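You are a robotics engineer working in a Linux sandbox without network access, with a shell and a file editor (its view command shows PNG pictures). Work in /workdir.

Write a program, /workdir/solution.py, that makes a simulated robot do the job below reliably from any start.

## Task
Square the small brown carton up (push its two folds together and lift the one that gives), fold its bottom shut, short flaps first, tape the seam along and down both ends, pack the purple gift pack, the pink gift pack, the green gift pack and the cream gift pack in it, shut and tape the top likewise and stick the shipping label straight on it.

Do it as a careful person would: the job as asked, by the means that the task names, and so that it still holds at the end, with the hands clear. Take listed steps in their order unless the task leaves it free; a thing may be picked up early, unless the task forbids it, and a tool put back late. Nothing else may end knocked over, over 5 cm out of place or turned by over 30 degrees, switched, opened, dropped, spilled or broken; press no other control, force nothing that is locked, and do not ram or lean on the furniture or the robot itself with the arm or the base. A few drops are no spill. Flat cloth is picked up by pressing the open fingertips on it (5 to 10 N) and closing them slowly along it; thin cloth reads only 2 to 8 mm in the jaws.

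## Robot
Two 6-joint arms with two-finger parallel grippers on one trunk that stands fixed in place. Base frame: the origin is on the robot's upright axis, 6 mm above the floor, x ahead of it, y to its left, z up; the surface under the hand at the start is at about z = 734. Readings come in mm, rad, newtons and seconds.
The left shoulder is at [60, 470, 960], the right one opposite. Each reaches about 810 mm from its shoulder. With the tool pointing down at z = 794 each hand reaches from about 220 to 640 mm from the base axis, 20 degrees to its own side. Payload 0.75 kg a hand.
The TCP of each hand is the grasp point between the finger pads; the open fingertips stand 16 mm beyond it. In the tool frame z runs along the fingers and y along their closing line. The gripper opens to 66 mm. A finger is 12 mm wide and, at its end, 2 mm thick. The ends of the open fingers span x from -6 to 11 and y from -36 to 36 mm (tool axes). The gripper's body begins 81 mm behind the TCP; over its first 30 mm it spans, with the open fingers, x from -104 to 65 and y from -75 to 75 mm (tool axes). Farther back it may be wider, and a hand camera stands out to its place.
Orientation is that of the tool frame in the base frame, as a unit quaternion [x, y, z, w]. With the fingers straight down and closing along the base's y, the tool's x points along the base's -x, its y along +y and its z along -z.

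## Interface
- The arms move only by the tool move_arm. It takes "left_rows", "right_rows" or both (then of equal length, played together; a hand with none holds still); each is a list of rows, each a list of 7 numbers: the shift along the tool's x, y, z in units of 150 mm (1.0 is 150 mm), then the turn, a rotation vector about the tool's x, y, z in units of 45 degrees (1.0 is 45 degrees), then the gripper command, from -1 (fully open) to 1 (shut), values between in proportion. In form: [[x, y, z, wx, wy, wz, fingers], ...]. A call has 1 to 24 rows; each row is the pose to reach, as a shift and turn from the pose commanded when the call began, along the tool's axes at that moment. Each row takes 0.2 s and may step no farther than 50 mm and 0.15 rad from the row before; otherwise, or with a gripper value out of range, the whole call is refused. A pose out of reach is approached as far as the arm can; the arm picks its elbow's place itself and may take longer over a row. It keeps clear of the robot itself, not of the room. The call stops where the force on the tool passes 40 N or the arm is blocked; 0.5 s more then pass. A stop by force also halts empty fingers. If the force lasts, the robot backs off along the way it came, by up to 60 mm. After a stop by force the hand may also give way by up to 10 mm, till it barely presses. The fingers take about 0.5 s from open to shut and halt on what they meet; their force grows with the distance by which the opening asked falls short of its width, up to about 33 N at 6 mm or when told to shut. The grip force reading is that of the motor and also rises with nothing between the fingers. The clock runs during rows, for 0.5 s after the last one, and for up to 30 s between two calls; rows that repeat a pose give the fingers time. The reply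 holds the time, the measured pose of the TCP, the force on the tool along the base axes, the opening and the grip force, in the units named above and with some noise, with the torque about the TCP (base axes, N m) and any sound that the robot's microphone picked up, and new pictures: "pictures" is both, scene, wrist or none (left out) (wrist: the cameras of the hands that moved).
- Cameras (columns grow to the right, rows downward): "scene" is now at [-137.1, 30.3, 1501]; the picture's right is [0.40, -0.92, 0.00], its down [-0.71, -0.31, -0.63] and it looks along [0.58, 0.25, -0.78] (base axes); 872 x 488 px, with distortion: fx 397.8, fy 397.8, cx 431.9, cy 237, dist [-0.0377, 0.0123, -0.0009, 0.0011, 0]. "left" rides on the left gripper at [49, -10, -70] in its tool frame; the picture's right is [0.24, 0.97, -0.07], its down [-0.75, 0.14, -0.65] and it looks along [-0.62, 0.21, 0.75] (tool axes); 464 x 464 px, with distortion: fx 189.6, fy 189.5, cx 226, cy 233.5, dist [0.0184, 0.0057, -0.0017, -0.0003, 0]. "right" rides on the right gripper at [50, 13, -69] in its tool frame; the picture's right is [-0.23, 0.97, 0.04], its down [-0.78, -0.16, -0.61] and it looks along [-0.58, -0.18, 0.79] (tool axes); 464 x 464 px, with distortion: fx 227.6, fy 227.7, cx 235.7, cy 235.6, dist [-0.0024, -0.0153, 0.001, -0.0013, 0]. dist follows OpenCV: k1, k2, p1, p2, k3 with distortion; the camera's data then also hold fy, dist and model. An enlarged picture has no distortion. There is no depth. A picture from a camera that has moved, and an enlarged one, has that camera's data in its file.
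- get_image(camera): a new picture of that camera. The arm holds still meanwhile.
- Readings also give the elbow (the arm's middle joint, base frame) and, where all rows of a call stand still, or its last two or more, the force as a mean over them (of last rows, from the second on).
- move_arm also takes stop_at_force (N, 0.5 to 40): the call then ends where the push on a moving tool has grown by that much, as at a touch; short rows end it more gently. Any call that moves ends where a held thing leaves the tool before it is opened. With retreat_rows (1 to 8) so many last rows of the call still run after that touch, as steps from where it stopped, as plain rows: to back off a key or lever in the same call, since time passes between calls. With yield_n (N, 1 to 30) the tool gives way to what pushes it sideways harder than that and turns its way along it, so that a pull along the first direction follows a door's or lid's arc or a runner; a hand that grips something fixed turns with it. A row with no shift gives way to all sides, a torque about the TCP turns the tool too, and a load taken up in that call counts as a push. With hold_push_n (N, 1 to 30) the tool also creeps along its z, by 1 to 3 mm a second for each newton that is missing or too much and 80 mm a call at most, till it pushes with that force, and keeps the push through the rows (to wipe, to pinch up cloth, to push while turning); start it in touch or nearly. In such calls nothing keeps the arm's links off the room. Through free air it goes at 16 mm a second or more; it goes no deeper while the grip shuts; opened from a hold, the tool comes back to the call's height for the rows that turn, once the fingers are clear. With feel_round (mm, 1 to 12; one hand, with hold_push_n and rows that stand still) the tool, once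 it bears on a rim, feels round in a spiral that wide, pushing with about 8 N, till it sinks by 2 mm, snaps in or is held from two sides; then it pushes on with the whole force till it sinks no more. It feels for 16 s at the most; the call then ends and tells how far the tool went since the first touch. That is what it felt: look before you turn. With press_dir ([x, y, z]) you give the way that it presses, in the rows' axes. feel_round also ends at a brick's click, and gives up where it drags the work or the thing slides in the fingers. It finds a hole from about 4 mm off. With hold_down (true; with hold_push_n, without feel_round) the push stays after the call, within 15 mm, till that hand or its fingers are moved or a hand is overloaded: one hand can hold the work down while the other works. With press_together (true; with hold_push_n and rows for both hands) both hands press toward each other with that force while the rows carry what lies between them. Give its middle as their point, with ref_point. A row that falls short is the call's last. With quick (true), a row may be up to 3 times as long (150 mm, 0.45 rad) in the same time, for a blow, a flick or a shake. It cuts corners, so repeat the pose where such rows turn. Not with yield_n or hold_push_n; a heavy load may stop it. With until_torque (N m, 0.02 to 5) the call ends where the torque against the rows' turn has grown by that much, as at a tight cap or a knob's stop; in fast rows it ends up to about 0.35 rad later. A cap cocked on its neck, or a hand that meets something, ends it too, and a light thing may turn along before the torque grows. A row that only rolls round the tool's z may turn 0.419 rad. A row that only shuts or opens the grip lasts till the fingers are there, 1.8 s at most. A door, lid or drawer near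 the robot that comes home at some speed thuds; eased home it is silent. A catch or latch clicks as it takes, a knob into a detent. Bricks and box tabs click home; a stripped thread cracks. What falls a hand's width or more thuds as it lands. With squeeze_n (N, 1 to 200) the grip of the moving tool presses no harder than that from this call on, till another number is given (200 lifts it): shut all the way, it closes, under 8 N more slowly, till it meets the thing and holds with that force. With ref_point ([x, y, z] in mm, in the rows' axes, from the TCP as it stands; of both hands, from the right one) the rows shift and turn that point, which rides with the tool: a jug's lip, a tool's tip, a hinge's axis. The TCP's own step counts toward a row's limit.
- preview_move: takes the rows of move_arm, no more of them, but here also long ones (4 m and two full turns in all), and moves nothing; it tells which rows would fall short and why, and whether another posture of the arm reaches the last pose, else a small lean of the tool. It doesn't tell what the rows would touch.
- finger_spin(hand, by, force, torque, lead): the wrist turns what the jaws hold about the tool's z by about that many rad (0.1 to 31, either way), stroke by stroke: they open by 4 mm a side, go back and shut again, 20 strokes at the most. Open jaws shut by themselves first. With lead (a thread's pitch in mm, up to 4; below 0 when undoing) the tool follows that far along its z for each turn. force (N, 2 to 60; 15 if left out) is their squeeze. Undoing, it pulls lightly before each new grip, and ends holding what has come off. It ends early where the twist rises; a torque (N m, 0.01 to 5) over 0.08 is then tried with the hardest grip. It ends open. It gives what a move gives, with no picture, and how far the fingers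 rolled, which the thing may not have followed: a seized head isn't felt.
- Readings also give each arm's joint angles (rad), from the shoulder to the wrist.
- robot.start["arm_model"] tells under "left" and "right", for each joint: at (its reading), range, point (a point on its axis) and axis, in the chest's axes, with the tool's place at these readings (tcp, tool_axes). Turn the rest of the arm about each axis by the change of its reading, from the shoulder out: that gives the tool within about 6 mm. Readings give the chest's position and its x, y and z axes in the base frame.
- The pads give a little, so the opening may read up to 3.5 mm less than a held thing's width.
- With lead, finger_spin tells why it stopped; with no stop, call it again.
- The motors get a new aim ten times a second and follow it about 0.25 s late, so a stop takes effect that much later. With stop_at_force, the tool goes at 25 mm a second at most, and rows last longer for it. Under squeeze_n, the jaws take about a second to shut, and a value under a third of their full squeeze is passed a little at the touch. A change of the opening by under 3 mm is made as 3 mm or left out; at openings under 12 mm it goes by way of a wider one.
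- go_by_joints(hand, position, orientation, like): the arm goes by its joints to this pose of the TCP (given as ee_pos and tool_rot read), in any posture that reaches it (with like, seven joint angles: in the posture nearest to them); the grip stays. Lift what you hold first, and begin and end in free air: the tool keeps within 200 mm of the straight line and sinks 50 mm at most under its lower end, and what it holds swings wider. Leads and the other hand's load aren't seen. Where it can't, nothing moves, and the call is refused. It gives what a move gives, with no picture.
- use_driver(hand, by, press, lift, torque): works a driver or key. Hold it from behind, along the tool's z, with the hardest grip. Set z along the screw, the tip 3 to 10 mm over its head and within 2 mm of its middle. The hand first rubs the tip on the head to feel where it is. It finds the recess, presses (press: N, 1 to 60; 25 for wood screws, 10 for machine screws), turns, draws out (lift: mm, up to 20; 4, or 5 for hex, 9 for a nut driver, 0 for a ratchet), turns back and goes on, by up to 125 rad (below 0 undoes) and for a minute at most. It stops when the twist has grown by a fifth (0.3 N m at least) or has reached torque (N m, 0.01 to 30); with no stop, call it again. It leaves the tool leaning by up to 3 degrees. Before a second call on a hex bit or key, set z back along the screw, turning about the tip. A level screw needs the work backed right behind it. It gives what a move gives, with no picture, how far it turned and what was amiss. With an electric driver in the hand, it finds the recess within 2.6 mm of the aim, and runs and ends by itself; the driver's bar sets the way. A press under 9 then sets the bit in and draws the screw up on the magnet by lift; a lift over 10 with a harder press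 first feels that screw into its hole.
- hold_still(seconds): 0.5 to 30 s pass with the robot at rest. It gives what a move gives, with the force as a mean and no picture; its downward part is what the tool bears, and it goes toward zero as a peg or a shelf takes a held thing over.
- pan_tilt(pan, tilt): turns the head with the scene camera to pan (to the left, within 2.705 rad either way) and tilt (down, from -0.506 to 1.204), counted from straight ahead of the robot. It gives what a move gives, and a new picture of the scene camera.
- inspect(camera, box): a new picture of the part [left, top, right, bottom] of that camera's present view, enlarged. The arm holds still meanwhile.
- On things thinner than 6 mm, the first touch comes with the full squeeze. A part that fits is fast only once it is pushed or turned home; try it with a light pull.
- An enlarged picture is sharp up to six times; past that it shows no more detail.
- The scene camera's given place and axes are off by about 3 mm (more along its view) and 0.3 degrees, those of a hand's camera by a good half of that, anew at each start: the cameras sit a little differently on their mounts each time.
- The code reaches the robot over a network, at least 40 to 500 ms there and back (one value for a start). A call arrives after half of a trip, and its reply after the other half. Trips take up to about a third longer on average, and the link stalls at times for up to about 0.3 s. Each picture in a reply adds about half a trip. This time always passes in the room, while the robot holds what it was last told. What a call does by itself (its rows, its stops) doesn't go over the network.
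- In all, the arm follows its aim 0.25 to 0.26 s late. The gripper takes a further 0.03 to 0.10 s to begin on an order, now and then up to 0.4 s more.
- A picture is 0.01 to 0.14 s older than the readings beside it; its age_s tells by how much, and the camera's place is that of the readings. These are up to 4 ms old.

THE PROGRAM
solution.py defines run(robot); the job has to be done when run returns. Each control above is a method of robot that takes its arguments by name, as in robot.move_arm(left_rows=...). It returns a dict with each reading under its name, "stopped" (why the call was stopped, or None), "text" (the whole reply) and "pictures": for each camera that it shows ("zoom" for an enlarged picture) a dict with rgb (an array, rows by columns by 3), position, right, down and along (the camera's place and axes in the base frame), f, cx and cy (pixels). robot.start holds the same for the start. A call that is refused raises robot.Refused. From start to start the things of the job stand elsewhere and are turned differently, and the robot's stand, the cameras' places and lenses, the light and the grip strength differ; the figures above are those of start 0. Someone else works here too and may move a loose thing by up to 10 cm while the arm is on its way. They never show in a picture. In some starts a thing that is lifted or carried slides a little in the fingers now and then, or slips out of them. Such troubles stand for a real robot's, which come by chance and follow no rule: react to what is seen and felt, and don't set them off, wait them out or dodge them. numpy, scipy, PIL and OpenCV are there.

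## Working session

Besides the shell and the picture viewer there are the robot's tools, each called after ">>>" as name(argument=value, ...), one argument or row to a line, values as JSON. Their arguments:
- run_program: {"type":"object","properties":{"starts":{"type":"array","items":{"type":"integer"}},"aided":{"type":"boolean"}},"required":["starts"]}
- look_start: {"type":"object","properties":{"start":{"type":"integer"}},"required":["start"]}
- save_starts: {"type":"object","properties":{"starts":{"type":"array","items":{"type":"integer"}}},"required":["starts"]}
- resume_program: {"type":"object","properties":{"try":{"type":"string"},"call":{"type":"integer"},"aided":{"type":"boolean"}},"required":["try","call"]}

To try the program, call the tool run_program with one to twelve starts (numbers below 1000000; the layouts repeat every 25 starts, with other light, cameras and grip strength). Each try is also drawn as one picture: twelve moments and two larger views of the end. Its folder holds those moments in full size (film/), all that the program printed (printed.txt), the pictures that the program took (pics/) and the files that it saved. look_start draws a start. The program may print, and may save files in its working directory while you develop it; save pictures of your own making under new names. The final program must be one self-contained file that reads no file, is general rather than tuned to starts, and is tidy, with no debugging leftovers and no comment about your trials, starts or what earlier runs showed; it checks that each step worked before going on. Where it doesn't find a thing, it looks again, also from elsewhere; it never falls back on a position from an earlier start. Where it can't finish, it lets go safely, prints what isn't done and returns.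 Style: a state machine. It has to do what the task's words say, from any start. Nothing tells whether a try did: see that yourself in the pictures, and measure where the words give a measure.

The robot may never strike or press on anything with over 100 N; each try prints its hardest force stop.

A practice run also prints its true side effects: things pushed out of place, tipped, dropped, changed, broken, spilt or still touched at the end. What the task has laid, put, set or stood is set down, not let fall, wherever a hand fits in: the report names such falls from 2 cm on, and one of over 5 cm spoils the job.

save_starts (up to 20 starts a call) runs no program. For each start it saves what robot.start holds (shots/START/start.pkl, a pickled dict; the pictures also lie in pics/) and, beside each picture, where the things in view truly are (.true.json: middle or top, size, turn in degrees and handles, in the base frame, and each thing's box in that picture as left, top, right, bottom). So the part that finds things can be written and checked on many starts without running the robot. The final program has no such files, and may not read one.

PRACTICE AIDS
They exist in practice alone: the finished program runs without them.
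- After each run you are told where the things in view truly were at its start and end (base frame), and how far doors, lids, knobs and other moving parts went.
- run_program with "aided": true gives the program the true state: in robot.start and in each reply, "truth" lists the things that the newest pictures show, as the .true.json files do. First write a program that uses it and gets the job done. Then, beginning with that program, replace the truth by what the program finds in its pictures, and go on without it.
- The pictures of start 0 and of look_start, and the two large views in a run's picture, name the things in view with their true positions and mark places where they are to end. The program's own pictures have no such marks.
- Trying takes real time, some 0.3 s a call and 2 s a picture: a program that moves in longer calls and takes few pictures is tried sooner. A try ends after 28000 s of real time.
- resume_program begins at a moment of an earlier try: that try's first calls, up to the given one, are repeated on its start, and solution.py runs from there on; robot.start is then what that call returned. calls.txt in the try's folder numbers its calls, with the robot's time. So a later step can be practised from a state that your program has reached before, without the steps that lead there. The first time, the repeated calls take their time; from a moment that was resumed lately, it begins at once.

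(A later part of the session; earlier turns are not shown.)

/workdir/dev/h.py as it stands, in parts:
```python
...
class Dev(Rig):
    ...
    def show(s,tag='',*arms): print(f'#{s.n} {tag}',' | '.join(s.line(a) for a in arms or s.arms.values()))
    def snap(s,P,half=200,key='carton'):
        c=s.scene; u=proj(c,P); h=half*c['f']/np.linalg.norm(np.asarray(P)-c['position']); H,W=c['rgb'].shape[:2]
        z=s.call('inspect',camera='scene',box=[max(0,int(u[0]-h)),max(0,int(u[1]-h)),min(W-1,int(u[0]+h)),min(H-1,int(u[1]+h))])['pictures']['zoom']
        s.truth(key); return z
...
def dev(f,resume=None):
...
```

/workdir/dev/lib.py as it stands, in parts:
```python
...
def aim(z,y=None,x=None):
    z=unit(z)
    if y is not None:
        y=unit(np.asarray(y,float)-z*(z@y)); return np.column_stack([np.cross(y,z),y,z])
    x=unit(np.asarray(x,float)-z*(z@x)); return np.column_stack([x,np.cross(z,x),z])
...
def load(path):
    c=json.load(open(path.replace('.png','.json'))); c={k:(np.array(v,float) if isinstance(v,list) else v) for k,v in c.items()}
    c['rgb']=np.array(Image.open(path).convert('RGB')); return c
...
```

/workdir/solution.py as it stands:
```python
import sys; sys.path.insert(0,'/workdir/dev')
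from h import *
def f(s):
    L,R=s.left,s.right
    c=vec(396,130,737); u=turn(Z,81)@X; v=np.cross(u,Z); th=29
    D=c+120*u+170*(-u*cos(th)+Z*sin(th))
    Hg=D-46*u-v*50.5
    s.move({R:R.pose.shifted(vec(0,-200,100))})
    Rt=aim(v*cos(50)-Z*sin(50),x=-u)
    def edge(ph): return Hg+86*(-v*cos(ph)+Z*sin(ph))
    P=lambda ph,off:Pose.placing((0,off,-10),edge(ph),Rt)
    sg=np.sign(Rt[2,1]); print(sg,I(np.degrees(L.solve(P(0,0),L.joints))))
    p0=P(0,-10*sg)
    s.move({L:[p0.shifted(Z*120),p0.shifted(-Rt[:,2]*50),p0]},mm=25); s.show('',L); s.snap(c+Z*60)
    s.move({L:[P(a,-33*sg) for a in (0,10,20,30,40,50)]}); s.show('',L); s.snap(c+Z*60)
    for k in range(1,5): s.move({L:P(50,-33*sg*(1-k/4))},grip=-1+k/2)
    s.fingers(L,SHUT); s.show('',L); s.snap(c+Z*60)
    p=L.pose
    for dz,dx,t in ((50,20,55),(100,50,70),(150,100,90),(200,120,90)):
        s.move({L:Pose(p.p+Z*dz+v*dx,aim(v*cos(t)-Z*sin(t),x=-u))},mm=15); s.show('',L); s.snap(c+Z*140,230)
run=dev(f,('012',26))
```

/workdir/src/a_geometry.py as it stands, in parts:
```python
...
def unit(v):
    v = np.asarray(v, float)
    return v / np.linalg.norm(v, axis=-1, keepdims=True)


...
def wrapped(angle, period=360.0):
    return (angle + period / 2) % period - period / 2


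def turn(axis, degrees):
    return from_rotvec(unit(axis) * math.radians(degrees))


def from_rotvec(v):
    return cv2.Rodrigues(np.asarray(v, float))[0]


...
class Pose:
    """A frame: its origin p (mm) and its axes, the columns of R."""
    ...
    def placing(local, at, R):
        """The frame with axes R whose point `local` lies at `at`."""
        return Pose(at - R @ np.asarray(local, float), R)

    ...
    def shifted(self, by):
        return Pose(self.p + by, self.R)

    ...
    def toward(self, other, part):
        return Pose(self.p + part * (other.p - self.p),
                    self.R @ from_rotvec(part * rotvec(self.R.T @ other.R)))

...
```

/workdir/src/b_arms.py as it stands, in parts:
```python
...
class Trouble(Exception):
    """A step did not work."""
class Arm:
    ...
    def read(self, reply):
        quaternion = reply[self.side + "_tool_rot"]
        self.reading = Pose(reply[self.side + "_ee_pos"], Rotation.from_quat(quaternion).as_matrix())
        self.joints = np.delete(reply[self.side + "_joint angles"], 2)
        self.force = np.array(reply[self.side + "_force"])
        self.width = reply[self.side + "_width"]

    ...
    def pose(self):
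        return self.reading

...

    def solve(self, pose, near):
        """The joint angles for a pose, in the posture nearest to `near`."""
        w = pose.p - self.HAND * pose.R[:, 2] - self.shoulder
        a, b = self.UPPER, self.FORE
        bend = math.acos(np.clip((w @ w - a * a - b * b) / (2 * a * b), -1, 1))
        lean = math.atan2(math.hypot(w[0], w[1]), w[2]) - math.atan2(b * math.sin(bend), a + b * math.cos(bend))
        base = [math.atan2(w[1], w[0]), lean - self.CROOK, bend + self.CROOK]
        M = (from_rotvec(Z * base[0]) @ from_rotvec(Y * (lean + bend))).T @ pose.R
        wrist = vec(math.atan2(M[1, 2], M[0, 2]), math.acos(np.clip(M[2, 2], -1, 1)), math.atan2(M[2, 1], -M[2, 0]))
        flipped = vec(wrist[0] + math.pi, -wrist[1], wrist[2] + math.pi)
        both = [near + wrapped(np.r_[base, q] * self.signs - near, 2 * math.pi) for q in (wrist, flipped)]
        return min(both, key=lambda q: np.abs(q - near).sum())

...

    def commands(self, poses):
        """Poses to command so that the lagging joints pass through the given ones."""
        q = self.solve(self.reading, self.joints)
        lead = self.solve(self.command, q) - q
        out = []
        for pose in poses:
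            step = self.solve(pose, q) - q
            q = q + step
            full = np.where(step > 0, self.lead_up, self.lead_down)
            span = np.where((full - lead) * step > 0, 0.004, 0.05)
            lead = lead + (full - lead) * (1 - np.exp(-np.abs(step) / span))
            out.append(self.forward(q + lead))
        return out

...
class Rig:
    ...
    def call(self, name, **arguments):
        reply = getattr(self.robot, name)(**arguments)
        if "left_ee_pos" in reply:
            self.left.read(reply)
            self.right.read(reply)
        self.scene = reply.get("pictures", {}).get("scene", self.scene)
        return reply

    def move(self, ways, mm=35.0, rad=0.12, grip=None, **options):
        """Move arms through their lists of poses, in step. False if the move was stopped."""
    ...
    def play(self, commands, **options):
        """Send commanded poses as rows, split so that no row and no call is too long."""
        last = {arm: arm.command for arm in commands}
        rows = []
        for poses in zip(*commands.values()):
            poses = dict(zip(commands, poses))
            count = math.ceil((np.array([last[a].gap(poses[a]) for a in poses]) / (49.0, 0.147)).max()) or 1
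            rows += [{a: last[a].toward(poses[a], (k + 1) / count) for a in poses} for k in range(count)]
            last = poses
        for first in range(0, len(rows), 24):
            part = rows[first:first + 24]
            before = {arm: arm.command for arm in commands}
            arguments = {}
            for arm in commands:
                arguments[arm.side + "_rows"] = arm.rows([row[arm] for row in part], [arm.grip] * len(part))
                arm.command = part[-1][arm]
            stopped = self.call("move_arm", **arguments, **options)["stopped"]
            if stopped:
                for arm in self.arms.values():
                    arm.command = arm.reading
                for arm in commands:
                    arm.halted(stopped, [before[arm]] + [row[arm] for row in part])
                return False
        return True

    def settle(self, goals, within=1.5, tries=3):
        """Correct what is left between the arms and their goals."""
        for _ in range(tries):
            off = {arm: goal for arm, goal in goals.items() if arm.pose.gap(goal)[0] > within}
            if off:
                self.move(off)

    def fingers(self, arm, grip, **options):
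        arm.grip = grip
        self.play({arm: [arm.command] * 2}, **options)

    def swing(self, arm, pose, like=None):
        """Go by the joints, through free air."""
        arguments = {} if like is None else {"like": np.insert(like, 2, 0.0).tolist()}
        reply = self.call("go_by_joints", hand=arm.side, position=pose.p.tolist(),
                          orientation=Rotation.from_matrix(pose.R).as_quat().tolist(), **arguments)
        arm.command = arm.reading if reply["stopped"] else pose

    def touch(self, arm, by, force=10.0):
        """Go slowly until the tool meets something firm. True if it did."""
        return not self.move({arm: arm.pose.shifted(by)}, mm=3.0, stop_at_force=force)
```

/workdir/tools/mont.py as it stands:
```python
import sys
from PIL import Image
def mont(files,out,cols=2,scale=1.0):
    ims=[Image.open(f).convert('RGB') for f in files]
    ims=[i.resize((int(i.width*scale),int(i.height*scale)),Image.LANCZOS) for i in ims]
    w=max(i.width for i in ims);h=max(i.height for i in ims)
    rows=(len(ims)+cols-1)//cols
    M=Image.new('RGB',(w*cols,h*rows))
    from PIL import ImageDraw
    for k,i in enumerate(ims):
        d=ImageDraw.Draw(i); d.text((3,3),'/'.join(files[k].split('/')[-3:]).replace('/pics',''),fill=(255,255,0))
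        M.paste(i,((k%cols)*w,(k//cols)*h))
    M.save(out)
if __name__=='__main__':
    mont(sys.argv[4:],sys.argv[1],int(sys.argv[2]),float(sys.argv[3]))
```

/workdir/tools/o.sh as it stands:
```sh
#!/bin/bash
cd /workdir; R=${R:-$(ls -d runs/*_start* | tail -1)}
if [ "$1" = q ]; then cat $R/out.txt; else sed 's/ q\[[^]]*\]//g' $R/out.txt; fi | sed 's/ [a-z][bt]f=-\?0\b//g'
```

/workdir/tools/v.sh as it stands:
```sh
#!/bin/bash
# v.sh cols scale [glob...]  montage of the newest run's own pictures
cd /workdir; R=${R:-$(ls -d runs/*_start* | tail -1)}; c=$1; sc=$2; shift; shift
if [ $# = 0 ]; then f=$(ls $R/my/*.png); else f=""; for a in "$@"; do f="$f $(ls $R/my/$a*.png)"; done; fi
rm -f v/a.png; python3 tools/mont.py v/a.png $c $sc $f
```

View /workdir/v/a.png

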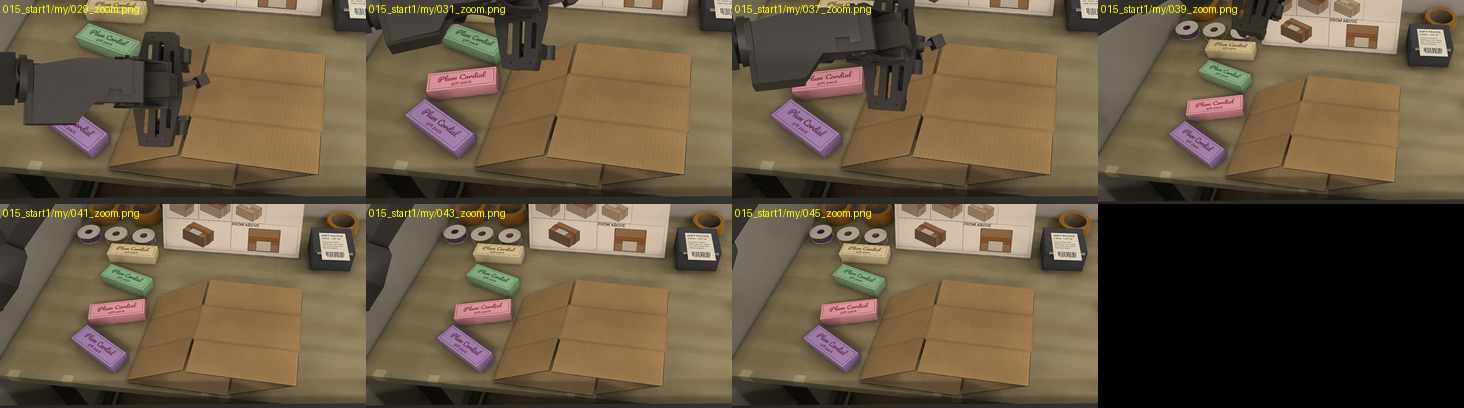

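```bash
cd /workdir && python3 - <<'E'
import re
p='src/b_arms.py'; t=open(p).read()
old=t[t.index('    def solve(self, pose, near):'):t.index('    def commands(self, poses):')]
new='''    def postures(self, pose):
        """The joint angles for a pose, with the wrist bent either way."""
        w = pose.p - self.HAND * pose.R[:, 2] - self.shoulder
        a, b = self.UPPER, self.FORE
        bend = math.acos(np.clip((w @ w - a * a - b * b) / (2 * a * b), -1, 1))
        lean = math.atan2(math.hypot(w[0], w[1]), w[2]) - math.atan2(b * math.sin(bend), a + b * math.cos(bend))
        base = [math.atan2(w[1], w[0]), lean - self.CROOK, bend + self.CROOK]
        M = (from_rotvec(Z * base[0]) @ from_rotvec(Y * (lean + bend))).T @ pose.R
        wrist = vec(math.atan2(M[1, 2], M[0, 2]), math.acos(np.clip(M[2, 2], -1, 1)), math.atan2(M[2, 1], -M[2, 0]))
        flipped = wrapped(vec(wrist[0] + math.pi, -wrist[1], wrist[2] + math.pi), 2 * math.pi)
        return [np.r_[base, q] * self.signs for q in (wrist, flipped)]

    def solve(self, pose, near):
        """The joint angles for a pose, in the posture nearest to `near`."""
        both = [near + wrapped(q - near, 2 * math.pi) for q in self.postures(pose)]
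        return min(both, key=lambda q: np.abs(q - near).sum())

    def leeway(self, way, joints):
        """How far (rad) the joints stay from their ends on a way that begins with these angles."""
        track = [joints]
        for a, b in zip(way, way[1:]):
            count = math.ceil((np.array(a.gap(b)) / (30.0, 0.12)).max())
            for k in range(count):
                track.append(self.solve(a.toward(b, (k + 1) / count), track[-1]))
        track = np.array(track)
        jerk = np.abs(np.diff(track, axis=0)).max(initial=0.0)
        return min((track - self.LOW).min(), (self.HIGH - track).min(), 0.9 - jerk)

    def best(self, ways):
        """Of several ways, the one that suits the arm best, the posture to begin in, and its leeway."""
        options = [(way, q, self.leeway(way, q)) for way in ways for q in self.postures(way[0])]
        return max(options, key=lambda o: min(o[2], 0.25) - 0.01 * np.abs(o[1] - self.joints).sum())

'''
t=t.replace(old,new)
t=t.replace('''            stopped = self.call("move_arm", **arguments, **options)["stopped"]
            if stopped:''','''            reply = self.call("move_arm", **arguments, **options)
            stopped = reply["stopped"] or ""
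            if stopped or "out of reach" in reply["text"]:''')
t=t.replace('''    def touch(self, arm, by''','''    def begin(self, arm, *ways):
        """Swing to the beginning of the way that suits the arm best, and give that way."""
        way, joints, leeway = arm.best(ways)
        if leeway < 0:
            raise Trouble(f"the {arm.side} hand does not reach there")
        self.swing(arm, way[0], joints)
        return way

    def touch(self, arm, by''')
open(p,'w').write(t)
t=open('solution.py').read()
t=t.replace("x=-u","x=u").replace("s.move({L:[p0.shifted(Z*120),p0.shifted(-Rt[:,2]*50),p0]},mm=25)","s.move({L:s.begin(L,[p0.shifted(Z*120),p0.shifted(-Rt[:,2]*50),p0])},mm=25)")
open('solution.py','w').write(t)
E
```

```text
(no output)
```

>>> resume_program(
  try="012_start1",
  call=26,
  aided=true,
)

```text
start 1: the program ran to its end; ended at 69 s after 20 calls; force stops 0; side effects: order carton back bottom is still touched; picture: runs/016_start1/film.png
truly, at the start (base frame, mm): small brown carton middle [378.0, 60.0, 737.0], turned -99.0 degrees; purple gift pack middle [364.0, 347.0, 752.0], turned -127.0 degrees; small brown carton inside top [334.0, 67.0, 824.0], turned -99.0 degrees; pink gift pack middle [479.0, 327.0, 752.0], turned -82.0 degrees; green gift pack middle [597.0, 325.0, 752.0], turned -115.0 degrees; cream gift pack middle [710.0, 328.0, 752.0], turned -96.0 degrees; shipping label middle [672.0, -265.0, 811.0], turned -93.0 degrees; small brown carton back wall middle [352.0, -108.0, 747.0], turned to 178.0 degrees (shut 90.0, open 0.0); small brown carton back bottom flap middle [260.0, -94.0, 747.0], turned to 0.0 degrees (shut 90.0, open 0.0); small brown carton back top flap middle [445.0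, -122.0, 747.0], turned to 0.0 degrees (shut 90.0, open 0.0); small brown carton left wall middle [383.0, 95.0, 744.0], turned to 2.0 degrees (shut 90.0, open 0.0); small brown carton front bottom flap middle [285.0, 74.0, 737.0], turned to 0.0 degrees (shut 90.0, open 0.0); small brown carton front top flap middle [471.0, 46.0, 737.0], turned to 0.0 degrees (shut 90.0, open 0.0); small brown carton left bottom flap middle [294.0, 108.0, 744.0], turned to 0.0 degrees (shut 90.0, open 0.0); small brown carton left top flap middle [472.0, 81.0, 744.0], turned to 0.0 degrees (shut 90.0, open 0.0); red tape gun middle [443.0, -438.0, 765.0], turned 4.0 degrees
truly, at the end (base frame, mm): small brown carton middle [317.0, 137.0, 901.0], turned -98.0 degrees; purple gift pack middle [364.0, 348.0, 752.0], turned -126.0 degrees; small brown carton inside top [403.0, 124.0, 947.0], turned -98.0 degrees; pink gift pack middle [479.0, 340.0, 752.0], turned -85.0 degrees; green gift pack middle [597.0, 325.0, 752.0], turned -115.0 degrees; cream gift pack middle [710.0, 328.0, 752.0], turned -96.0 degrees; shipping label middle [672.0, -265.0, 811.0], turned -93.0 degrees; small brown carton back bottom flap middle [383.0, -23.0, 994.0], turned to -2.0 degrees (shut 90.0, open 0.0); small brown carton front bottom flap middle [316.0, 136.0, 995.0], turned to 0.0 degrees (shut 90.0, open 0.0); small brown carton left bottom flap middle [368.0, 176.0, 992.0], turned to 0.0 degrees (shut 90.0, open 0.0); small brown carton right bottom flap middle [329.0, -62.0, 989.0], turned to -0.0 degrees (shut 90.0, open 0.0); small brown carton back wall middle [382.0, -22.0, 900.0], turned to 150.6 degrees (shut 90.0, open 0.0); small brown carton left wall middle [369.0, 177.0, 902.0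], turned to 29.4 degrees (shut 90.0, open 0.0); small brown carton right wall middle [331.0, -62.0, 899.0], turned to 29.4 degrees (shut 90.0, open 0.0); small brown carton back top flap middle [384.0, -21.0, 806.0], turned to -0.2 degrees (shut 90.0, open 0.0); small brown carton front top flap middle [320.0, 138.0, 807.0], turned to 1.4 degrees (shut 90.0, open 0.0)
truly, parts that move: small brown carton back wall turns from 90 (shut) to 0 (open) degrees: 178 at the start, 137.5 to 178 on the way, 150.6 at the end; small brown carton back bottom flap turns from 90 (shut) to 0 (open) degrees: 0 at the start, -11.1 to 0.1 on the way, -2 at the end; small brown carton back top flap turns from 90 (shut) to 0 (open) degrees: 0 at the start, -0.2 to 0.1 on the way, -0.2 at the end; small brown carton left wall turns from 90 (shut) to 0 (open) degrees: 2 at the start, 2 to 42.5 on the way, 29.4 at the end; small brown carton front bottom flap turns from 90 (shut) to 0 (open) degrees: 0 at the start, 0 to 0 on the way, 0 at the end; small brown carton front top flap turns from 90 (shut) to 0 (open) degrees: 0 at the start, 0 to 2.2 on the way, 1.4 at the end; small brown carton left bottom flap turns from 90 (shut) to 0 (open) degrees: 0 at the start, 0 to 0 on the way, 0 at the end; small brown carton left top flap turns from 90 (shut) to 0 (open) degrees: 0 at the start, 0 to 0 on the way, 0 at the end
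```

```bash
cd /workdir && tools/o.sh q; tools/v.sh 4 0.42
```

```text
1.0 [80,28,114,-63,43,30]
#29   !! ["left hand out of reach, approached as far as the arm can: row 5 (row 5: the arm would meet the robot's body; short by 5.0 mm and 0.0 rad)"]
#29  l p[230,82,853] e[0,0,0] F[0,-1,2] w65.9 q[83,21,115,-55,49,23]
#30 TRUTH [ [396,130,737] yaw -99.0 tilt 0] bw=151 lw=29 rw=29
#31  l p[311,70,893] e[-3,5,-21] F[-1,1,-4] w65.9 q[72,20,106,-51,47,6]
#32 TRUTH [ [410,121,750] yaw -96.0 tilt 6] bw=143 lw=37 rw=37
#37  l p[285,72,875] e[1,-1,1] F[2,-1,3] w7.4 q[76,21,109,-54,47,13]
#38 TRUTH [ [399,152,770] yaw -95.0 tilt 15] bbf=-11 bw=166 ftf=2 lw=14 rw=14
#39  l p[306,68,920] e[-1,1,-20] F[1,0,-4] w5.5 q[71,17,102,-40,52,-6]
#40 TRUTH [ [401,152,806] yaw -95.0 tilt 32] bbf=-8 bw=171 lw=9 rtf=1 rw=9
#41  l p[335,64,968] e[-1,1,-4] F[-3,6,-1] w5.2 q[62,20,83,-17,67,-32]
#42 TRUTH [ [399,149,837] yaw -95.0 tilt 49] bbf=-8 bw=173 ftf=2 lw=7 rw=7
#43  l p[383,55,1015] e[-2,-1,-7] F[-7,9,-6] w2.6 q[52,40,38,0,103,-47]
#44 TRUTH [ [302,135,876] yaw -97.0 tilt 89] bbf=-2 bw=151 ftf=1 lw=29 rw=29
#45   !! ['left hand out of reach, approached as far as the arm can: row 4 (row 4: the arm is stretched; short by 28.0 mm and 0.035 rad)']
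#45  l p[395,56,1039] e[0,0,0] F[-1,1,0] w2.6 q[51,50,13,0,118,-49]
#46 TRUTH [ [317,137,901] yaw -98.0 tilt 89] bbf=-2 bw=151 ftf=1 lw=29 rw=29
```

View /workdir/v/a.png

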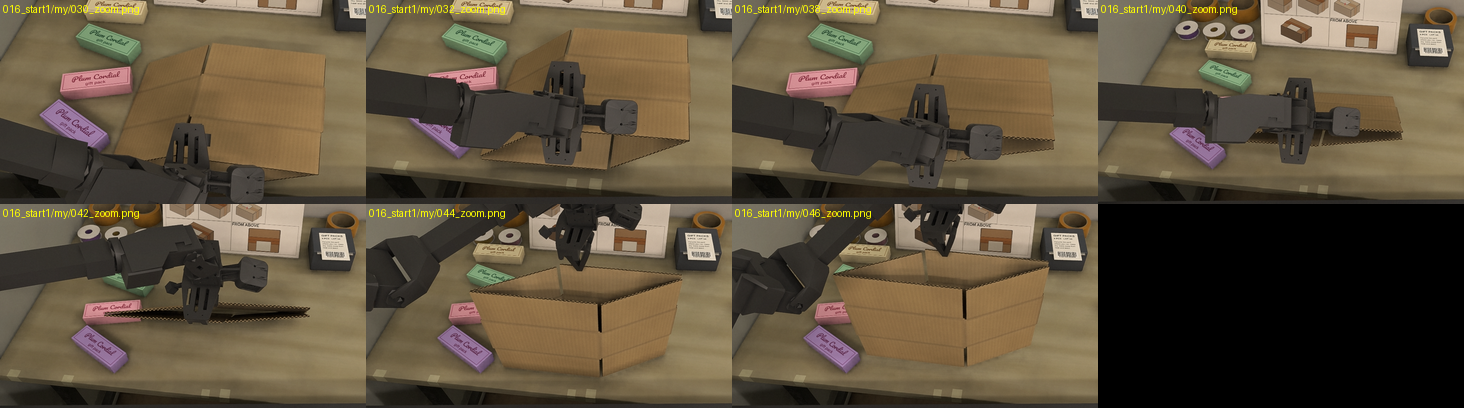

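```bash
cd /workdir && cat >> dev/h.py <<'E'
def corners(s):
    """upright, bottom up: folds A,B,C,D at wall mid height, from the truth"""
    t=s.T['small brown carton']; c=vec(*t['centre']); u=-turn(Z,t['yaw'])@X; n=np.cross(u,Z)
    th=[t['now'] if 'back' not in t['name'] else 180-t['now'] for t in s.new if t['name'].endswith('wall')][0]
    e=170*(-u*cos(th)+n*sin(th)); A=c+120*u; B=c-120*u
    return A,B,B+e,A+e,th
E
cat > solution.py <<'E'
import sys; sys.path.insert(0,'/workdir/dev')
from h import *
def f(s):
    L,R=s.left,s.right
    s.move({L:[L.pose.shifted(vec(30,-10,-22)),L.pose.shifted(vec(40,-20,-27))]}); s.fingers(L,OPEN); s.show('',L)
    s.move({L:Pose(L.pose.p+vec(0,60,60),turn(X,-30)@L.pose.R)})
    s.snap(vec(400,50,900),250)
    A,B,C,D,th=corners(s); d=unit(A-C); M=(A+C)/2
    def at(th,extra=0):
        h=math.sqrt(240**2+170**2+2*240*170*cos(th))/2-18/math.tan(math.radians(th/2))+extra
        return {L:Pose.placing((0,0,16),M+d*h,aim(-d*cos(40)-Z*sin(40),x=Z)),R:Pose.placing((0,0,16),M-d*h,aim(d*cos(40)-Z*sin(40),x=Z))}
    for a in (L,R):
        s.begin(a,[at(th,100)[a].shifted(Z*100),at(th,100)[a],at(th)[a],at(150)[a]])
    s.move(at(th,100),grip=-.21); s.move(at(40)); s.show()
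    for t,w in ((90,0),(90,30),(125,0),(150,0),(150,30)):
        s.move(at(t),mm=15); 
        if w: s.call('hold_still',seconds=w)
        s.show(f'{t} {w}'); s.snap(M,200)
        s.move(at(32),mm=15); s.snap(M,200)
run=dev(f,('016',46))
E
```

```text
(no output)
```

>>> resume_program(
  try="016_start1",
  call=46,
  aided=true,
)

```text
start 1: the program ran to its end; ended at 160 s after 30 calls; force stops 3, the hardest at 44 N; side effects: order carton right is still touched; order carton back is still touched; order carton left is still touched; order carton left bottom is still touched; order carton back bottom is still touched; order carton front bottom is still touched; picture: runs/017_start1/film.png
truly, at the start (base frame, mm): small brown carton middle [378.0, 60.0, 737.0], turned -99.0 degrees; purple gift pack middle [364.0, 347.0, 752.0], turned -127.0 degrees; small brown carton inside top [334.0, 67.0, 824.0], turned -99.0 degrees; pink gift pack middle [479.0, 327.0, 752.0], turned -82.0 degrees; green gift pack middle [597.0, 325.0, 752.0], turned -115.0 degrees; cream gift pack middle [710.0, 328.0, 752.0], turned -96.0 degrees; shipping label middle [672.0, -265.0, 811.0], turned -93.0 degrees; small brown carton back wall middle [352.0, -108.0, 747.0], turned to 178.0 degrees (shut 90.0, open 0.0); small brown carton back bottom flap middle [260.0, -94.0, 747.0], turned to 0.0 degrees (shut 90.0, open 0.0); small brown carton back top flap middle [445.0, -122.0, 747.0], turned to 0.0 degrees (shut 90.0, open 0.0); small brown carton left wall middle [383.0, 95.0, 744.0], turned to 2.0 degrees (shut 90.0, open 0.0); small brown carton front bottom flap middle [285.0, 74.0, 737.0], turned to 0.0 degrees (shut 90.0, open 0.0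); small brown carton front top flap middle [471.0, 46.0, 737.0], turned to 0.0 degrees (shut 90.0, open 0.0); small brown carton left bottom flap middle [294.0, 108.0, 744.0], turned to 0.0 degrees (shut 90.0, open 0.0); small brown carton left top flap middle [472.0, 81.0, 744.0], turned to 0.0 degrees (shut 90.0, open 0.0); red tape gun middle [443.0, -438.0, 765.0], turned 4.0 degrees
truly, at the end (base frame, mm): small brown carton middle [338.0, 142.0, 877.0], turned -99.0 degrees; purple gift pack middle [364.0, 348.0, 752.0], turned -126.0 degrees; small brown carton inside top [419.0, 129.0, 929.0], turned -99.0 degrees; pink gift pack middle [479.0, 340.0, 752.0], turned -85.0 degrees; green gift pack middle [597.0, 325.0, 752.0], turned -115.0 degrees; cream gift pack middle [710.0, 328.0, 752.0], turned -96.0 degrees; shipping label middle [672.0, -265.0, 811.0], turned -93.0 degrees; small brown carton right wall middle [343.0, -59.0, 878.0], turned to 25.7 degrees (shut 90.0, open 0.0); small brown carton left wall middle [384.0, 179.0, 881.0], turned to 25.7 degrees (shut 90.0, open 0.0); small brown carton back wall middle [390.0, -21.0, 882.0], turned to 154.3 degrees (shut 90.0, open 0.0); small brown carton left bottom flap middle [376.0, 179.0, 971.0], turned to 1.2 degrees (shut 90.0, open 0.0); small brown carton right top flap middle [351.0, -59.0, 789.0], turned to 0.5 degrees (shut 90.0, open 0.0); small brown carton right bottom flap middle [335.0, -58.0, 968.0], turned to -0.3 degrees (shut 90.0, open 0.0); small brown carton left top flap middle [393.0, 179.0, 792.0], turned to -1.3 degrees (shut 90.0, open 0.0); small brown carton front bottom flap middle [330.0, 142.0, 971.0], turned to 0.0 degrees (shut 90.0, open 0.0); small brown carton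 back top flap middle [398.0, -22.0, 789.0], turned to -0.1 degrees (shut 90.0, open 0.0)
truly, parts that move: small brown carton back wall turns from 90 (shut) to 0 (open) degrees: 178 at the start, 137.5 to 178 on the way, 154.3 at the end; small brown carton back bottom flap turns from 90 (shut) to 0 (open) degrees: 0 at the start, -11.1 to 0.4 on the way, 0.4 at the end; small brown carton back top flap turns from 90 (shut) to 0 (open) degrees: 0 at the start, -0.2 to 0.1 on the way, -0.1 at the end; small brown carton left wall turns from 90 (shut) to 0 (open) degrees: 2 at the start, 2 to 42.5 on the way, 25.7 at the end; small brown carton front bottom flap turns from 90 (shut) to 0 (open) degrees: 0 at the start, -1.6 to 0.1 on the way, 0 at the end; small brown carton front top flap turns from 90 (shut) to 0 (open) degrees: 0 at the start, 0 to 1.4 on the way, 1.4 at the end; small brown carton left bottom flap turns from 90 (shut) to 0 (open) degrees: 0 at the start, 0 to 3 on the way, 1.2 at the end; small brown carton left top flap turns from 90 (shut) to 0 (open) degrees: 0 at the start, -1.5 to 0 on the way, -1.3 at the end
```

```bash
cd /workdir && tools/o.sh ; tools/v.sh 4 0.42
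```

```text
#48  l p[422,54,996] e[-1,1,2] F[-3,2,0] w65.9
#50 TRUTH [ [335,136,872] yaw -98.0 tilt 90] bw=151 ftf=1 ltf=-1 lw=29 rw=29
#54  l p[356,210,878] e[-2,0,-2] F[-4,6,3] w40.0 | r p[379,-102,876] e[0,-7,-4] F[-4,-7,2] w40.3
#55 90 0 l p[359,202,880] e[-1,7,-8] F[-4,14,2] w40.7 | r p[384,-93,879] e[6,-15,-6] F[-4,-18,4] w41.1
#56 TRUTH [ [343,139,873] yaw -99.0 tilt 86] bw=152 fbf=-2 lbf=3 ltf=-1 lw=28 rw=28
#58 TRUTH [ [339,141,872] yaw -99.0 tilt 87] bw=153 fbf=-1 lbf=3 ltf=-1 lw=27 rw=27
#59   !! ['stopped in row 1 (left hand): the held thing left the tool; the commanded pose is now the measured one']
#60 90 30 l p[356,204,879] e[0,0,0] F[2,1,1] w40.0 | r p[379,-92,878] e[0,0,0] F[1,0,0] w40.0
#61 TRUTH [ [341,141,872] yaw -99.0 tilt 86] bw=153 fbf=-1 lbf=3 ltf=-1 lw=27 rw=27
#63 TRUTH [ [340,141,874] yaw -99.0 tilt 86] bw=153 fbf=-1 lbf=3 ltf=-1 lw=27 rw=27
#64   !! ['stopped in row 4 (right hand): the force on the tool passed its limit at 44 N (the readings are from after the stop); the commanded pose is now the measured one']
#64 125 0 l p[371,204,878] e[0,0,0] F[3,0,2] w37.7 | r p[397,-94,879] e[0,0,0] F[4,-2,2] w37.7
#65 TRUTH [ [358,140,872] yaw -98.0 tilt 85] bw=154 fbf=-1 lbf=3 ltf=-1 lw=26 rw=26
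#67 TRUTH [ [338,143,878] yaw -100.0 tilt 85] bw=154 fbf=-1 lbf=2 ltf=-1 lw=26 rw=26
#68   !! ['stopped in row 4 (left hand): the force on the tool passed its limit at 40 N (the readings are from after the stop); the commanded pose is now the measured one']
#68 150 0 l p[369,206,882] e[0,0,0] F[2,3,0] w38.9 | r p[391,-92,878] e[0,0,0] F[4,-2,3] w38.9
#69 TRUTH [ [355,143,875] yaw -99.0 tilt 83] bw=153 lbf=1 ltf=-1 lw=27 rw=27
#71 TRUTH [ [339,142,875] yaw -100.0 tilt 85] bw=154 lbf=2 ltf=-1 lw=26 rw=26
#72   !! ['stopped in row 4 (left hand): the force on the tool passed its limit at 40 N (the readings are from after the stop); the commanded pose is now the measured one']
#73 150 30 l p[371,206,878] e[0,0,0] F[2,2,0] w38.5 | r p[391,-93,879] e[0,0,0] F[4,0,0] w38.1
#74 TRUTH [ [357,142,873] yaw -99.0 tilt 83] bw=154 lbf=1 ltf=-1 lw=26 rw=26
#76 TRUTH [ [338,142,877] yaw -99.0 tilt 85] bw=154 lbf=1 ltf=-1 lw=26 rw=26
```

View /workdir/v/a.png

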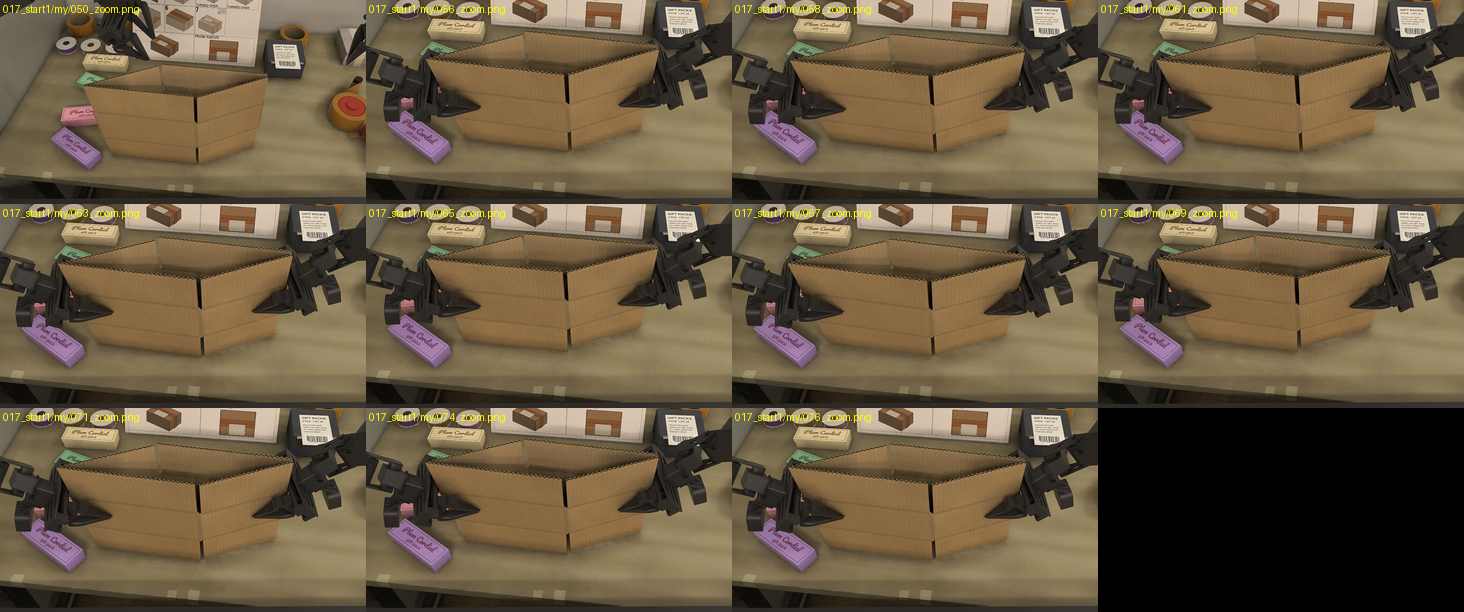

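```bash
cd /workdir && cat > solution.py <<'E'
import sys; sys.path.insert(0,'/workdir/dev')
from h import *
def f(s):
    L,R=s.left,s.right
    s.snap(vec(400,50,900),250)
    A,B,C,D,th=corners(s); M=(A+C)/2; u0=unit(A-B)
    def at(t,up=0):
        u=turn(Z,(t-th)*.5)@u0; n=np.cross(u,Z); e=-u*cos(t)+n*sin(t)
        o=120*u-50*e; m=M+Z*(47+30+up)
        return {L:Pose.placing((0,0,16),m+o,aim(-Z,x=e)),R:Pose.placing((0,0,16),m-o,aim(-Z,x=-e))}
    for a in (L,R):
        s.begin(a,[at(th,80)[a],at(th)[a],at(90)[a],at(150)[a]])
    s.move(at(th),mm=15); s.settle(at(th)); s.fingers(L,SHUT); s.fingers(R,SHUT); s.show(); s.snap(M,250)
    t0=th
    for t,w in ((60,0),(90,0),(90,30),(120,0),(140,0),(140,30),(120,0),(100,0),(80,0),(60,0)):
        s.move(at(t,8),mm=10,rad=.05); 
        if w: s.call('hold_still',seconds=w)
        r=s.call('hold_still',seconds=.5)
        s.show(f'{t} {w} {r["left_wrist_torque"][2]} {r["right_wrist_torque"][2]}'); s.snap(M,200)
    s.fingers(R,OPEN); s.move({R:R.pose.shifted(Z*80)}); s.snap(M,200)
run=dev(f,('017',50))
E
```

```text
(no output)
```

>>> resume_program(
  try="017_start1",
  call=50,
  aided=true,
)

```text
start 1: the program ran to its end; ended at 75 s after 1 calls; force stops 0; side effects: none; picture: runs/018_start1/film.png
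truly, at the start (base frame, mm): small brown carton middle [378.0, 60.0, 737.0], turned -99.0 degrees; purple gift pack middle [364.0, 347.0, 752.0], turned -127.0 degrees; small brown carton inside top [334.0, 67.0, 824.0], turned -99.0 degrees; pink gift pack middle [479.0, 327.0, 752.0], turned -82.0 degrees; green gift pack middle [597.0, 325.0, 752.0], turned -115.0 degrees; cream gift pack middle [710.0, 328.0, 752.0], turned -96.0 degrees; shipping label middle [672.0, -265.0, 811.0], turned -93.0 degrees; small brown carton back wall middle [352.0, -108.0, 747.0], turned to 178.0 degrees (shut 90.0, open 0.0); small brown carton back bottom flap middle [260.0, -94.0, 747.0], turned to 0.0 degrees (shut 90.0, open 0.0); small brown carton back top flap middle [445.0, -122.0, 747.0], turned to 0.0 degrees (shut 90.0, open 0.0); small brown carton left wall middle [383.0, 95.0, 744.0], turned to 2.0 degrees (shut 90.0, open 0.0); small brown carton front bottom flap middle [285.0, 74.0, 737.0], turned to 0.0 degrees (shut 90.0, open 0.0); small brown carton front top flap middle [471.0, 46.0, 737.0], turned to 0.0 degrees (shut 90.0, open 0.0); small brown carton left bottom flap middle [294.0, 108.0, 744.0], turned to 0.0 degrees (shut 90.0, open 0.0); small brown carton left top flap middle [472.0, 81.0, 744.0], turned to 0.0 degrees (shut 90.0, open 0.0); red tape gun middle [443.0, -438.0, 765.0], turned 4.0 degrees
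truly, at the end (base frame, mm): small brown carton middle [335.0, 136.0, 872.0], turned -98.0 degrees; purple gift pack middle [364.0, 348.0, 752.0], turned -126.0 degrees; small brown carton inside top [421.0, 124.0, 917.0], turned -98.0 degrees; pink gift pack middle [479.0, 340.0, 752.0], turned -85.0 degrees; green gift pack middle [597.0, 325.0, 752.0], turned -115.0 degrees; cream gift pack middle [710.0, 328.0, 752.0], turned -96.0 degrees; shipping label middle [672.0, -265.0, 811.0], turned -93.0 degrees; small brown carton left bottom flap middle [386.0, 176.0, 962.0], turned to 0.0 degrees (shut 90.0, open 0.0); small brown carton front bottom flap middle [335.0, 136.0, 966.0], turned to 0.0 degrees (shut 90.0, open 0.0); small brown carton back bottom flap middle [400.0, -23.0, 966.0], turned to -0.2 degrees (shut 90.0, open 0.0); small brown carton left wall middle [386.0, 176.0, 872.0], turned to 29.2 degrees (shut 90.0, open 0.0); small brown carton right bottom flap middle [348.0, -63.0, 962.0], turned to -0.0 degrees (shut 90.0, open 0.0); small brown carton back wall middle [400.0, -23.0, 872.0], turned to 150.8 degrees (shut 90.0, open 0.0); small brown carton right wall middle [348.0, -63.0, 872.0], turned to 29.2 degrees (shut 90.0, open 0.0); small brown carton front top flap middle [336.0, 136.0, 778.0], turned to 1.4 degrees (shut 90.0, open 0.0); small brown carton back top flap middle [400.0, -23.0, 778.0], turned to -0.1 degrees (shut 90.0, open 0.0)
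truly, parts that move: small brown carton back wall turns from 90 (shut) to 0 (open) degrees: 178 at the start, 150.6 to 178 on the way, 150.8 at the end; small brown carton back bottom flap turns from 90 (shut) to 0 (open) degrees: 0 at the start, -2 to 0 on the way, -0.2 at the end; small brown carton back top flap turns from 90 (shut) to 0 (open) degrees: 0 at the start, -0.2 to 0 on the way, -0.1 at the end; small brown carton left wall turns from 90 (shut) to 0 (open) degrees: 2 at the start, 2 to 29.2 on the way, 29.2 at the end; small brown carton front bottom flap turns from 90 (shut) to 0 (open) degrees: 0 at the start, 0 to 0 on the way, 0 at the end; small brown carton front top flap turns from 90 (shut) to 0 (open) degrees: 0 at the start, 0 to 1.4 on the way, 1.4 at the end; small brown carton left bottom flap turns from 90 (shut) to 0 (open) degrees: 0 at the start, 0 to 0 on the way, 0 at the end; small brown carton left top flap turns from 90 (shut) to 0 (open) degrees: 0 at the start, 0 to 0 on the way, 0 at the end
```

```bash
cd /workdir && tools/o.sh ; tools/v.sh 4 0.42
```

```text
#51 TRUTH [ [335,136,872] yaw -98.0 tilt 90] bw=151 ftf=1 rw=29
Traceback (most recent call last):
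  File "/workdir/dev/h.py", line 55, in run
    try: f(s)
         ~^^^
  File "solution.py", line 12, in f
    s.begin(a,[at(th,80)[a],at(th)[a],at(90)[a],at(150)[a]])
    ~~~~~~~^^^^^^^^^^^^^^^^^^^^^^^^^^^^^^^^^^^^^^^^^^^^^^^^^
  File "/workdir/src/b_arms.py", line 187, in begin
    raise Trouble(f"the {arm.side} hand does not reach there")
h.Trouble: the left hand does not reach there
```

View /workdir/v/a.png

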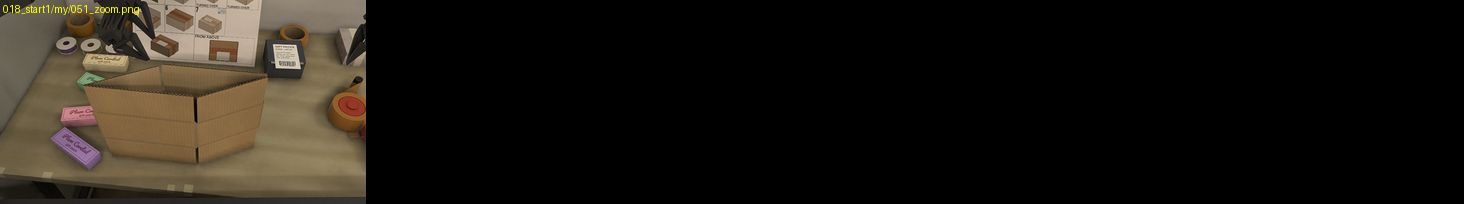

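```bash
cd /workdir && cat > tools/dry.py <<'E'
"""kinematic dry run of solution.py (dev scripts): catches python errors and reach problems"""
import sys,os,re,pickle,json,glob,tempfile,importlib.util
sys.path.insert(0,'/workdir/dev'); import h; from h import *
src=open('/workdir/solution.py').read()
m=re.search(r"dev\(\w+,\('(\d+)',(\d+)\)",src); start=int(sys.argv[1]) if len(sys.argv)>1 else 1
st=pickle.load(open(f'/workdir/shots/{start}/start.pkl','rb')); truth=json.load(open(f'/workdir/shots/{start}/pics/000_scene.true.json'))['things']
class Fake:
    class Refused(Exception): pass
    def __init__(s):
        s.start=dict(st,truth=truth); s.a={k:Arm(k,st) for k in('left','right')}; s.truth=truth; s.n=0
        if m:
            d=pickle.loads(pickle.load(open(glob.glob(f'/workdir/runs/{m[1]}*/log.pkl')[0],'rb'))[int(m[2])]); s.a=d['arms']; s.truth=d['new']; s.start['truth']=[]; s.n=int(m[2])
    def rep(s,pic=None):
        s.n+=1; r=dict(stopped=None,text='time_s',pictures={},truth=s.truth,time_s=0)
        for k,a in s.a.items():
            r.update({k+'_ee_pos':a.command.p,k+'_tool_rot':Rotation.from_matrix(a.command.R).as_quat(),k+'_joint angles':np.insert(a.joints,2,0),k+'_force':[0,0,0],k+'_width':a.width,k+'_wrist_torque':[0,0,0]})
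        if pic: r['pictures'][pic]=st['pictures']['scene']
        return r
    def move_arm(s,**k):
        for n,a in s.a.items():
            c=a.command; bad=None
            for row in k.get(n+'_rows',[]):
                a.command=c@Pose(np.array(row[:3])*150,from_rotvec(np.array(row[3:6])*math.pi/4)); q=a.solve(a.command,a.joints)
                if min((q-a.LOW).min(),(a.HIGH-q).min())<0 or np.abs(q-a.joints).max()>.9: bad=q
                a.joints=q; a.width=max(3,33-33*row[6])
            if bad is not None: print(f'DRY #{s.n+1} {n} limit {I(np.degrees(bad))}',file=sys.__stdout__)
        return s.rep()
    def go_by_joints(s,hand,position,orientation,like=None):
        a=s.a[hand]; a.command=Pose(position,Rotation.from_quat(orientation).as_matrix()); a.joints=a.solve(a.command,a.joints if like is None else np.delete(like,2)); return s.rep()
    def hold_still(s,**k): return s.rep()
    def pan_tilt(s,**k): return s.rep('scene')
    def get_image(s,camera): return s.rep(camera)
    def inspect(s,**k): return s.rep('zoom')
os.chdir(tempfile.mkdtemp()); g={}; exec(compile(src,'solution.py','exec'),g); g['run'](Fake())
sys.stdout=sys.__stdout__; o=open('out.txt').read()
print(o[o.index('Traceback'):] if 'Traceback' in o else 'dry ok')
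if os.environ.get('V'): print('\n'.join(l for l in o.split('\n') if 'TRUTH' not in l))
import shutil; shutil.rmtree(os.getcwd())
E
sed -i 's/aim(-Z,x=e))/aim(-Z,x=-e))/' solution.py; python3 tools/dry.py
```

```text
Traceback (most recent call last):
  File "/workdir/dev/h.py", line 55, in run
    try: f(s)
         ~^^^
  File "solution.py", line 12, in f
    s.begin(a,[at(th,80)[a],at(th)[a],at(90)[a],at(150)[a]])
    ~~~~~~~^^^^^^^^^^^^^^^^^^^^^^^^^^^^^^^^^^^^^^^^^^^^^^^^^
  File "/workdir/src/b_arms.py", line 187, in begin
    raise Trouble(f"the {arm.side} hand does not reach there")
h.Trouble: the right hand does not reach there
```

```bash
cd /workdir && sed -i 's/(t-th)\*.5)/(t-th)*.1)/; s/m=M+Z\*(47+30+up)/m=M+Z*(47+30+up)-Y*min(55,t-th)/' solution.py; python3 tools/dry.py
```

```text
dry ok
```

>>> resume_program(
  try="017_start1",
  call=50,
  aided=true,
)

```text
start 1: the program ran to its end; ended at 191 s after 45 calls; force stops 0; side effects: order carton left bottom is still touched; order carton front bottom is still touched; picture: runs/019_start1/film.png
truly, at the start (base frame, mm): small brown carton middle [378.0, 60.0, 737.0], turned -99.0 degrees; purple gift pack middle [364.0, 347.0, 752.0], turned -127.0 degrees; small brown carton inside top [334.0, 67.0, 824.0], turned -99.0 degrees; pink gift pack middle [479.0, 327.0, 752.0], turned -82.0 degrees; green gift pack middle [597.0, 325.0, 752.0], turned -115.0 degrees; cream gift pack middle [710.0, 328.0, 752.0], turned -96.0 degrees; shipping label middle [672.0, -265.0, 811.0], turned -93.0 degrees; small brown carton back wall middle [352.0, -108.0, 747.0], turned to 178.0 degrees (shut 90.0, open 0.0); small brown carton back bottom flap middle [260.0, -94.0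, 747.0], turned to 0.0 degrees (shut 90.0, open 0.0); small brown carton back top flap middle [445.0, -122.0, 747.0], turned to 0.0 degrees (shut 90.0, open 0.0); small brown carton left wall middle [383.0, 95.0, 744.0], turned to 2.0 degrees (shut 90.0, open 0.0); small brown carton front bottom flap middle [285.0, 74.0, 737.0], turned to 0.0 degrees (shut 90.0, open 0.0); small brown carton front top flap middle [471.0, 46.0, 737.0], turned to 0.0 degrees (shut 90.0, open 0.0); small brown carton left bottom flap middle [294.0, 108.0, 744.0], turned to 0.0 degrees (shut 90.0, open 0.0); small brown carton left top flap middle [472.0, 81.0, 744.0], turned to 0.0 degrees (shut 90.0, open 0.0); red tape gun middle [443.0, -438.0, 765.0], turned 4.0 degrees
truly, at the end (base frame, mm): small brown carton middle [345.0, 79.0, 879.0], turned -44.0 degrees; purple gift pack middle [364.0, 348.0, 752.0], turned -126.0 degrees; pink gift pack middle [479.0, 340.0, 752.0], turned -85.0 degrees; green gift pack middle [597.0, 325.0, 752.0], turned -115.0 degrees; cream gift pack middle [710.0, 328.0, 752.0], turned -96.0 degrees; shipping label middle [672.0, -265.0, 811.0], turned -93.0 degrees; small brown carton left bottom flap middle [333.0, 114.0, 968.0], turned to 3.9 degrees (shut 90.0, open 0.0); small brown carton front bottom flap middle [355.0, 86.0, 972.0], turned to -3.8 degrees (shut 90.0, open 0.0); small brown carton left wall middle [324.0, 108.0, 879.0], turned to 2.0 degrees (shut 90.0, open 0.0); small brown carton right bottom flap middle [506.0, -52.0, 963.0], turned to -1.2 degrees (shut 90.0, open 0.0); small brown carton back bottom flap middle [486.0, -23.0, 966.0], turned to 1.2 degrees (shut 90.0, open 0.0); small brown carton left top flap middle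 [314.0, 100.0, 790.0], turned to -0.9 degrees (shut 90.0, open 0.0); small brown carton front top flap middle [334.0, 71.0, 786.0], turned to 1.1 degrees (shut 90.0, open 0.0); small brown carton right wall middle [496.0, -60.0, 874.0], turned to 2.0 degrees (shut 90.0, open 0.0); small brown carton back wall middle [475.0, -31.0, 873.0], turned to 178.0 degrees (shut 90.0, open 0.0); small brown carton right top flap middle [484.0, -69.0, 785.0], turned to -0.8 degrees (shut 90.0, open 0.0)
truly, parts that move: small brown carton back wall turns from 90 (shut) to 0 (open) degrees: 178 at the start, 150.6 to 178 on the way, 178 at the end; small brown carton back bottom flap turns from 90 (shut) to 0 (open) degrees: 0 at the start, -2 to 2.3 on the way, 1.2 at the end; small brown carton back top flap turns from 90 (shut) to 0 (open) degrees: 0 at the start, -0.2 to 1.2 on the way, 1.2 at the end; small brown carton left wall turns from 90 (shut) to 0 (open) degrees: 2 at the start, 2 to 2 on the way, 2 at the end; small brown carton front bottom flap turns from 90 (shut) to 0 (open) degrees: 0 at the start, -3.8 to 2 on the way, -3.8 at the end; small brown carton front top flap turns from 90 (shut) to 0 (open) degrees: 0 at the start, 0 to 1.4 on the way, 1.1 at the end; small brown carton left bottom flap turns from 90 (shut) to 0 (open) degrees: 0 at the start, -1.6 to 3.9 on the way, 3.9 at the end; small brown carton left top flap turns from 90 (shut) to 0 (open) degrees: 0 at the start, -0.9 to 0 on the way, -0.9 at the end
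```

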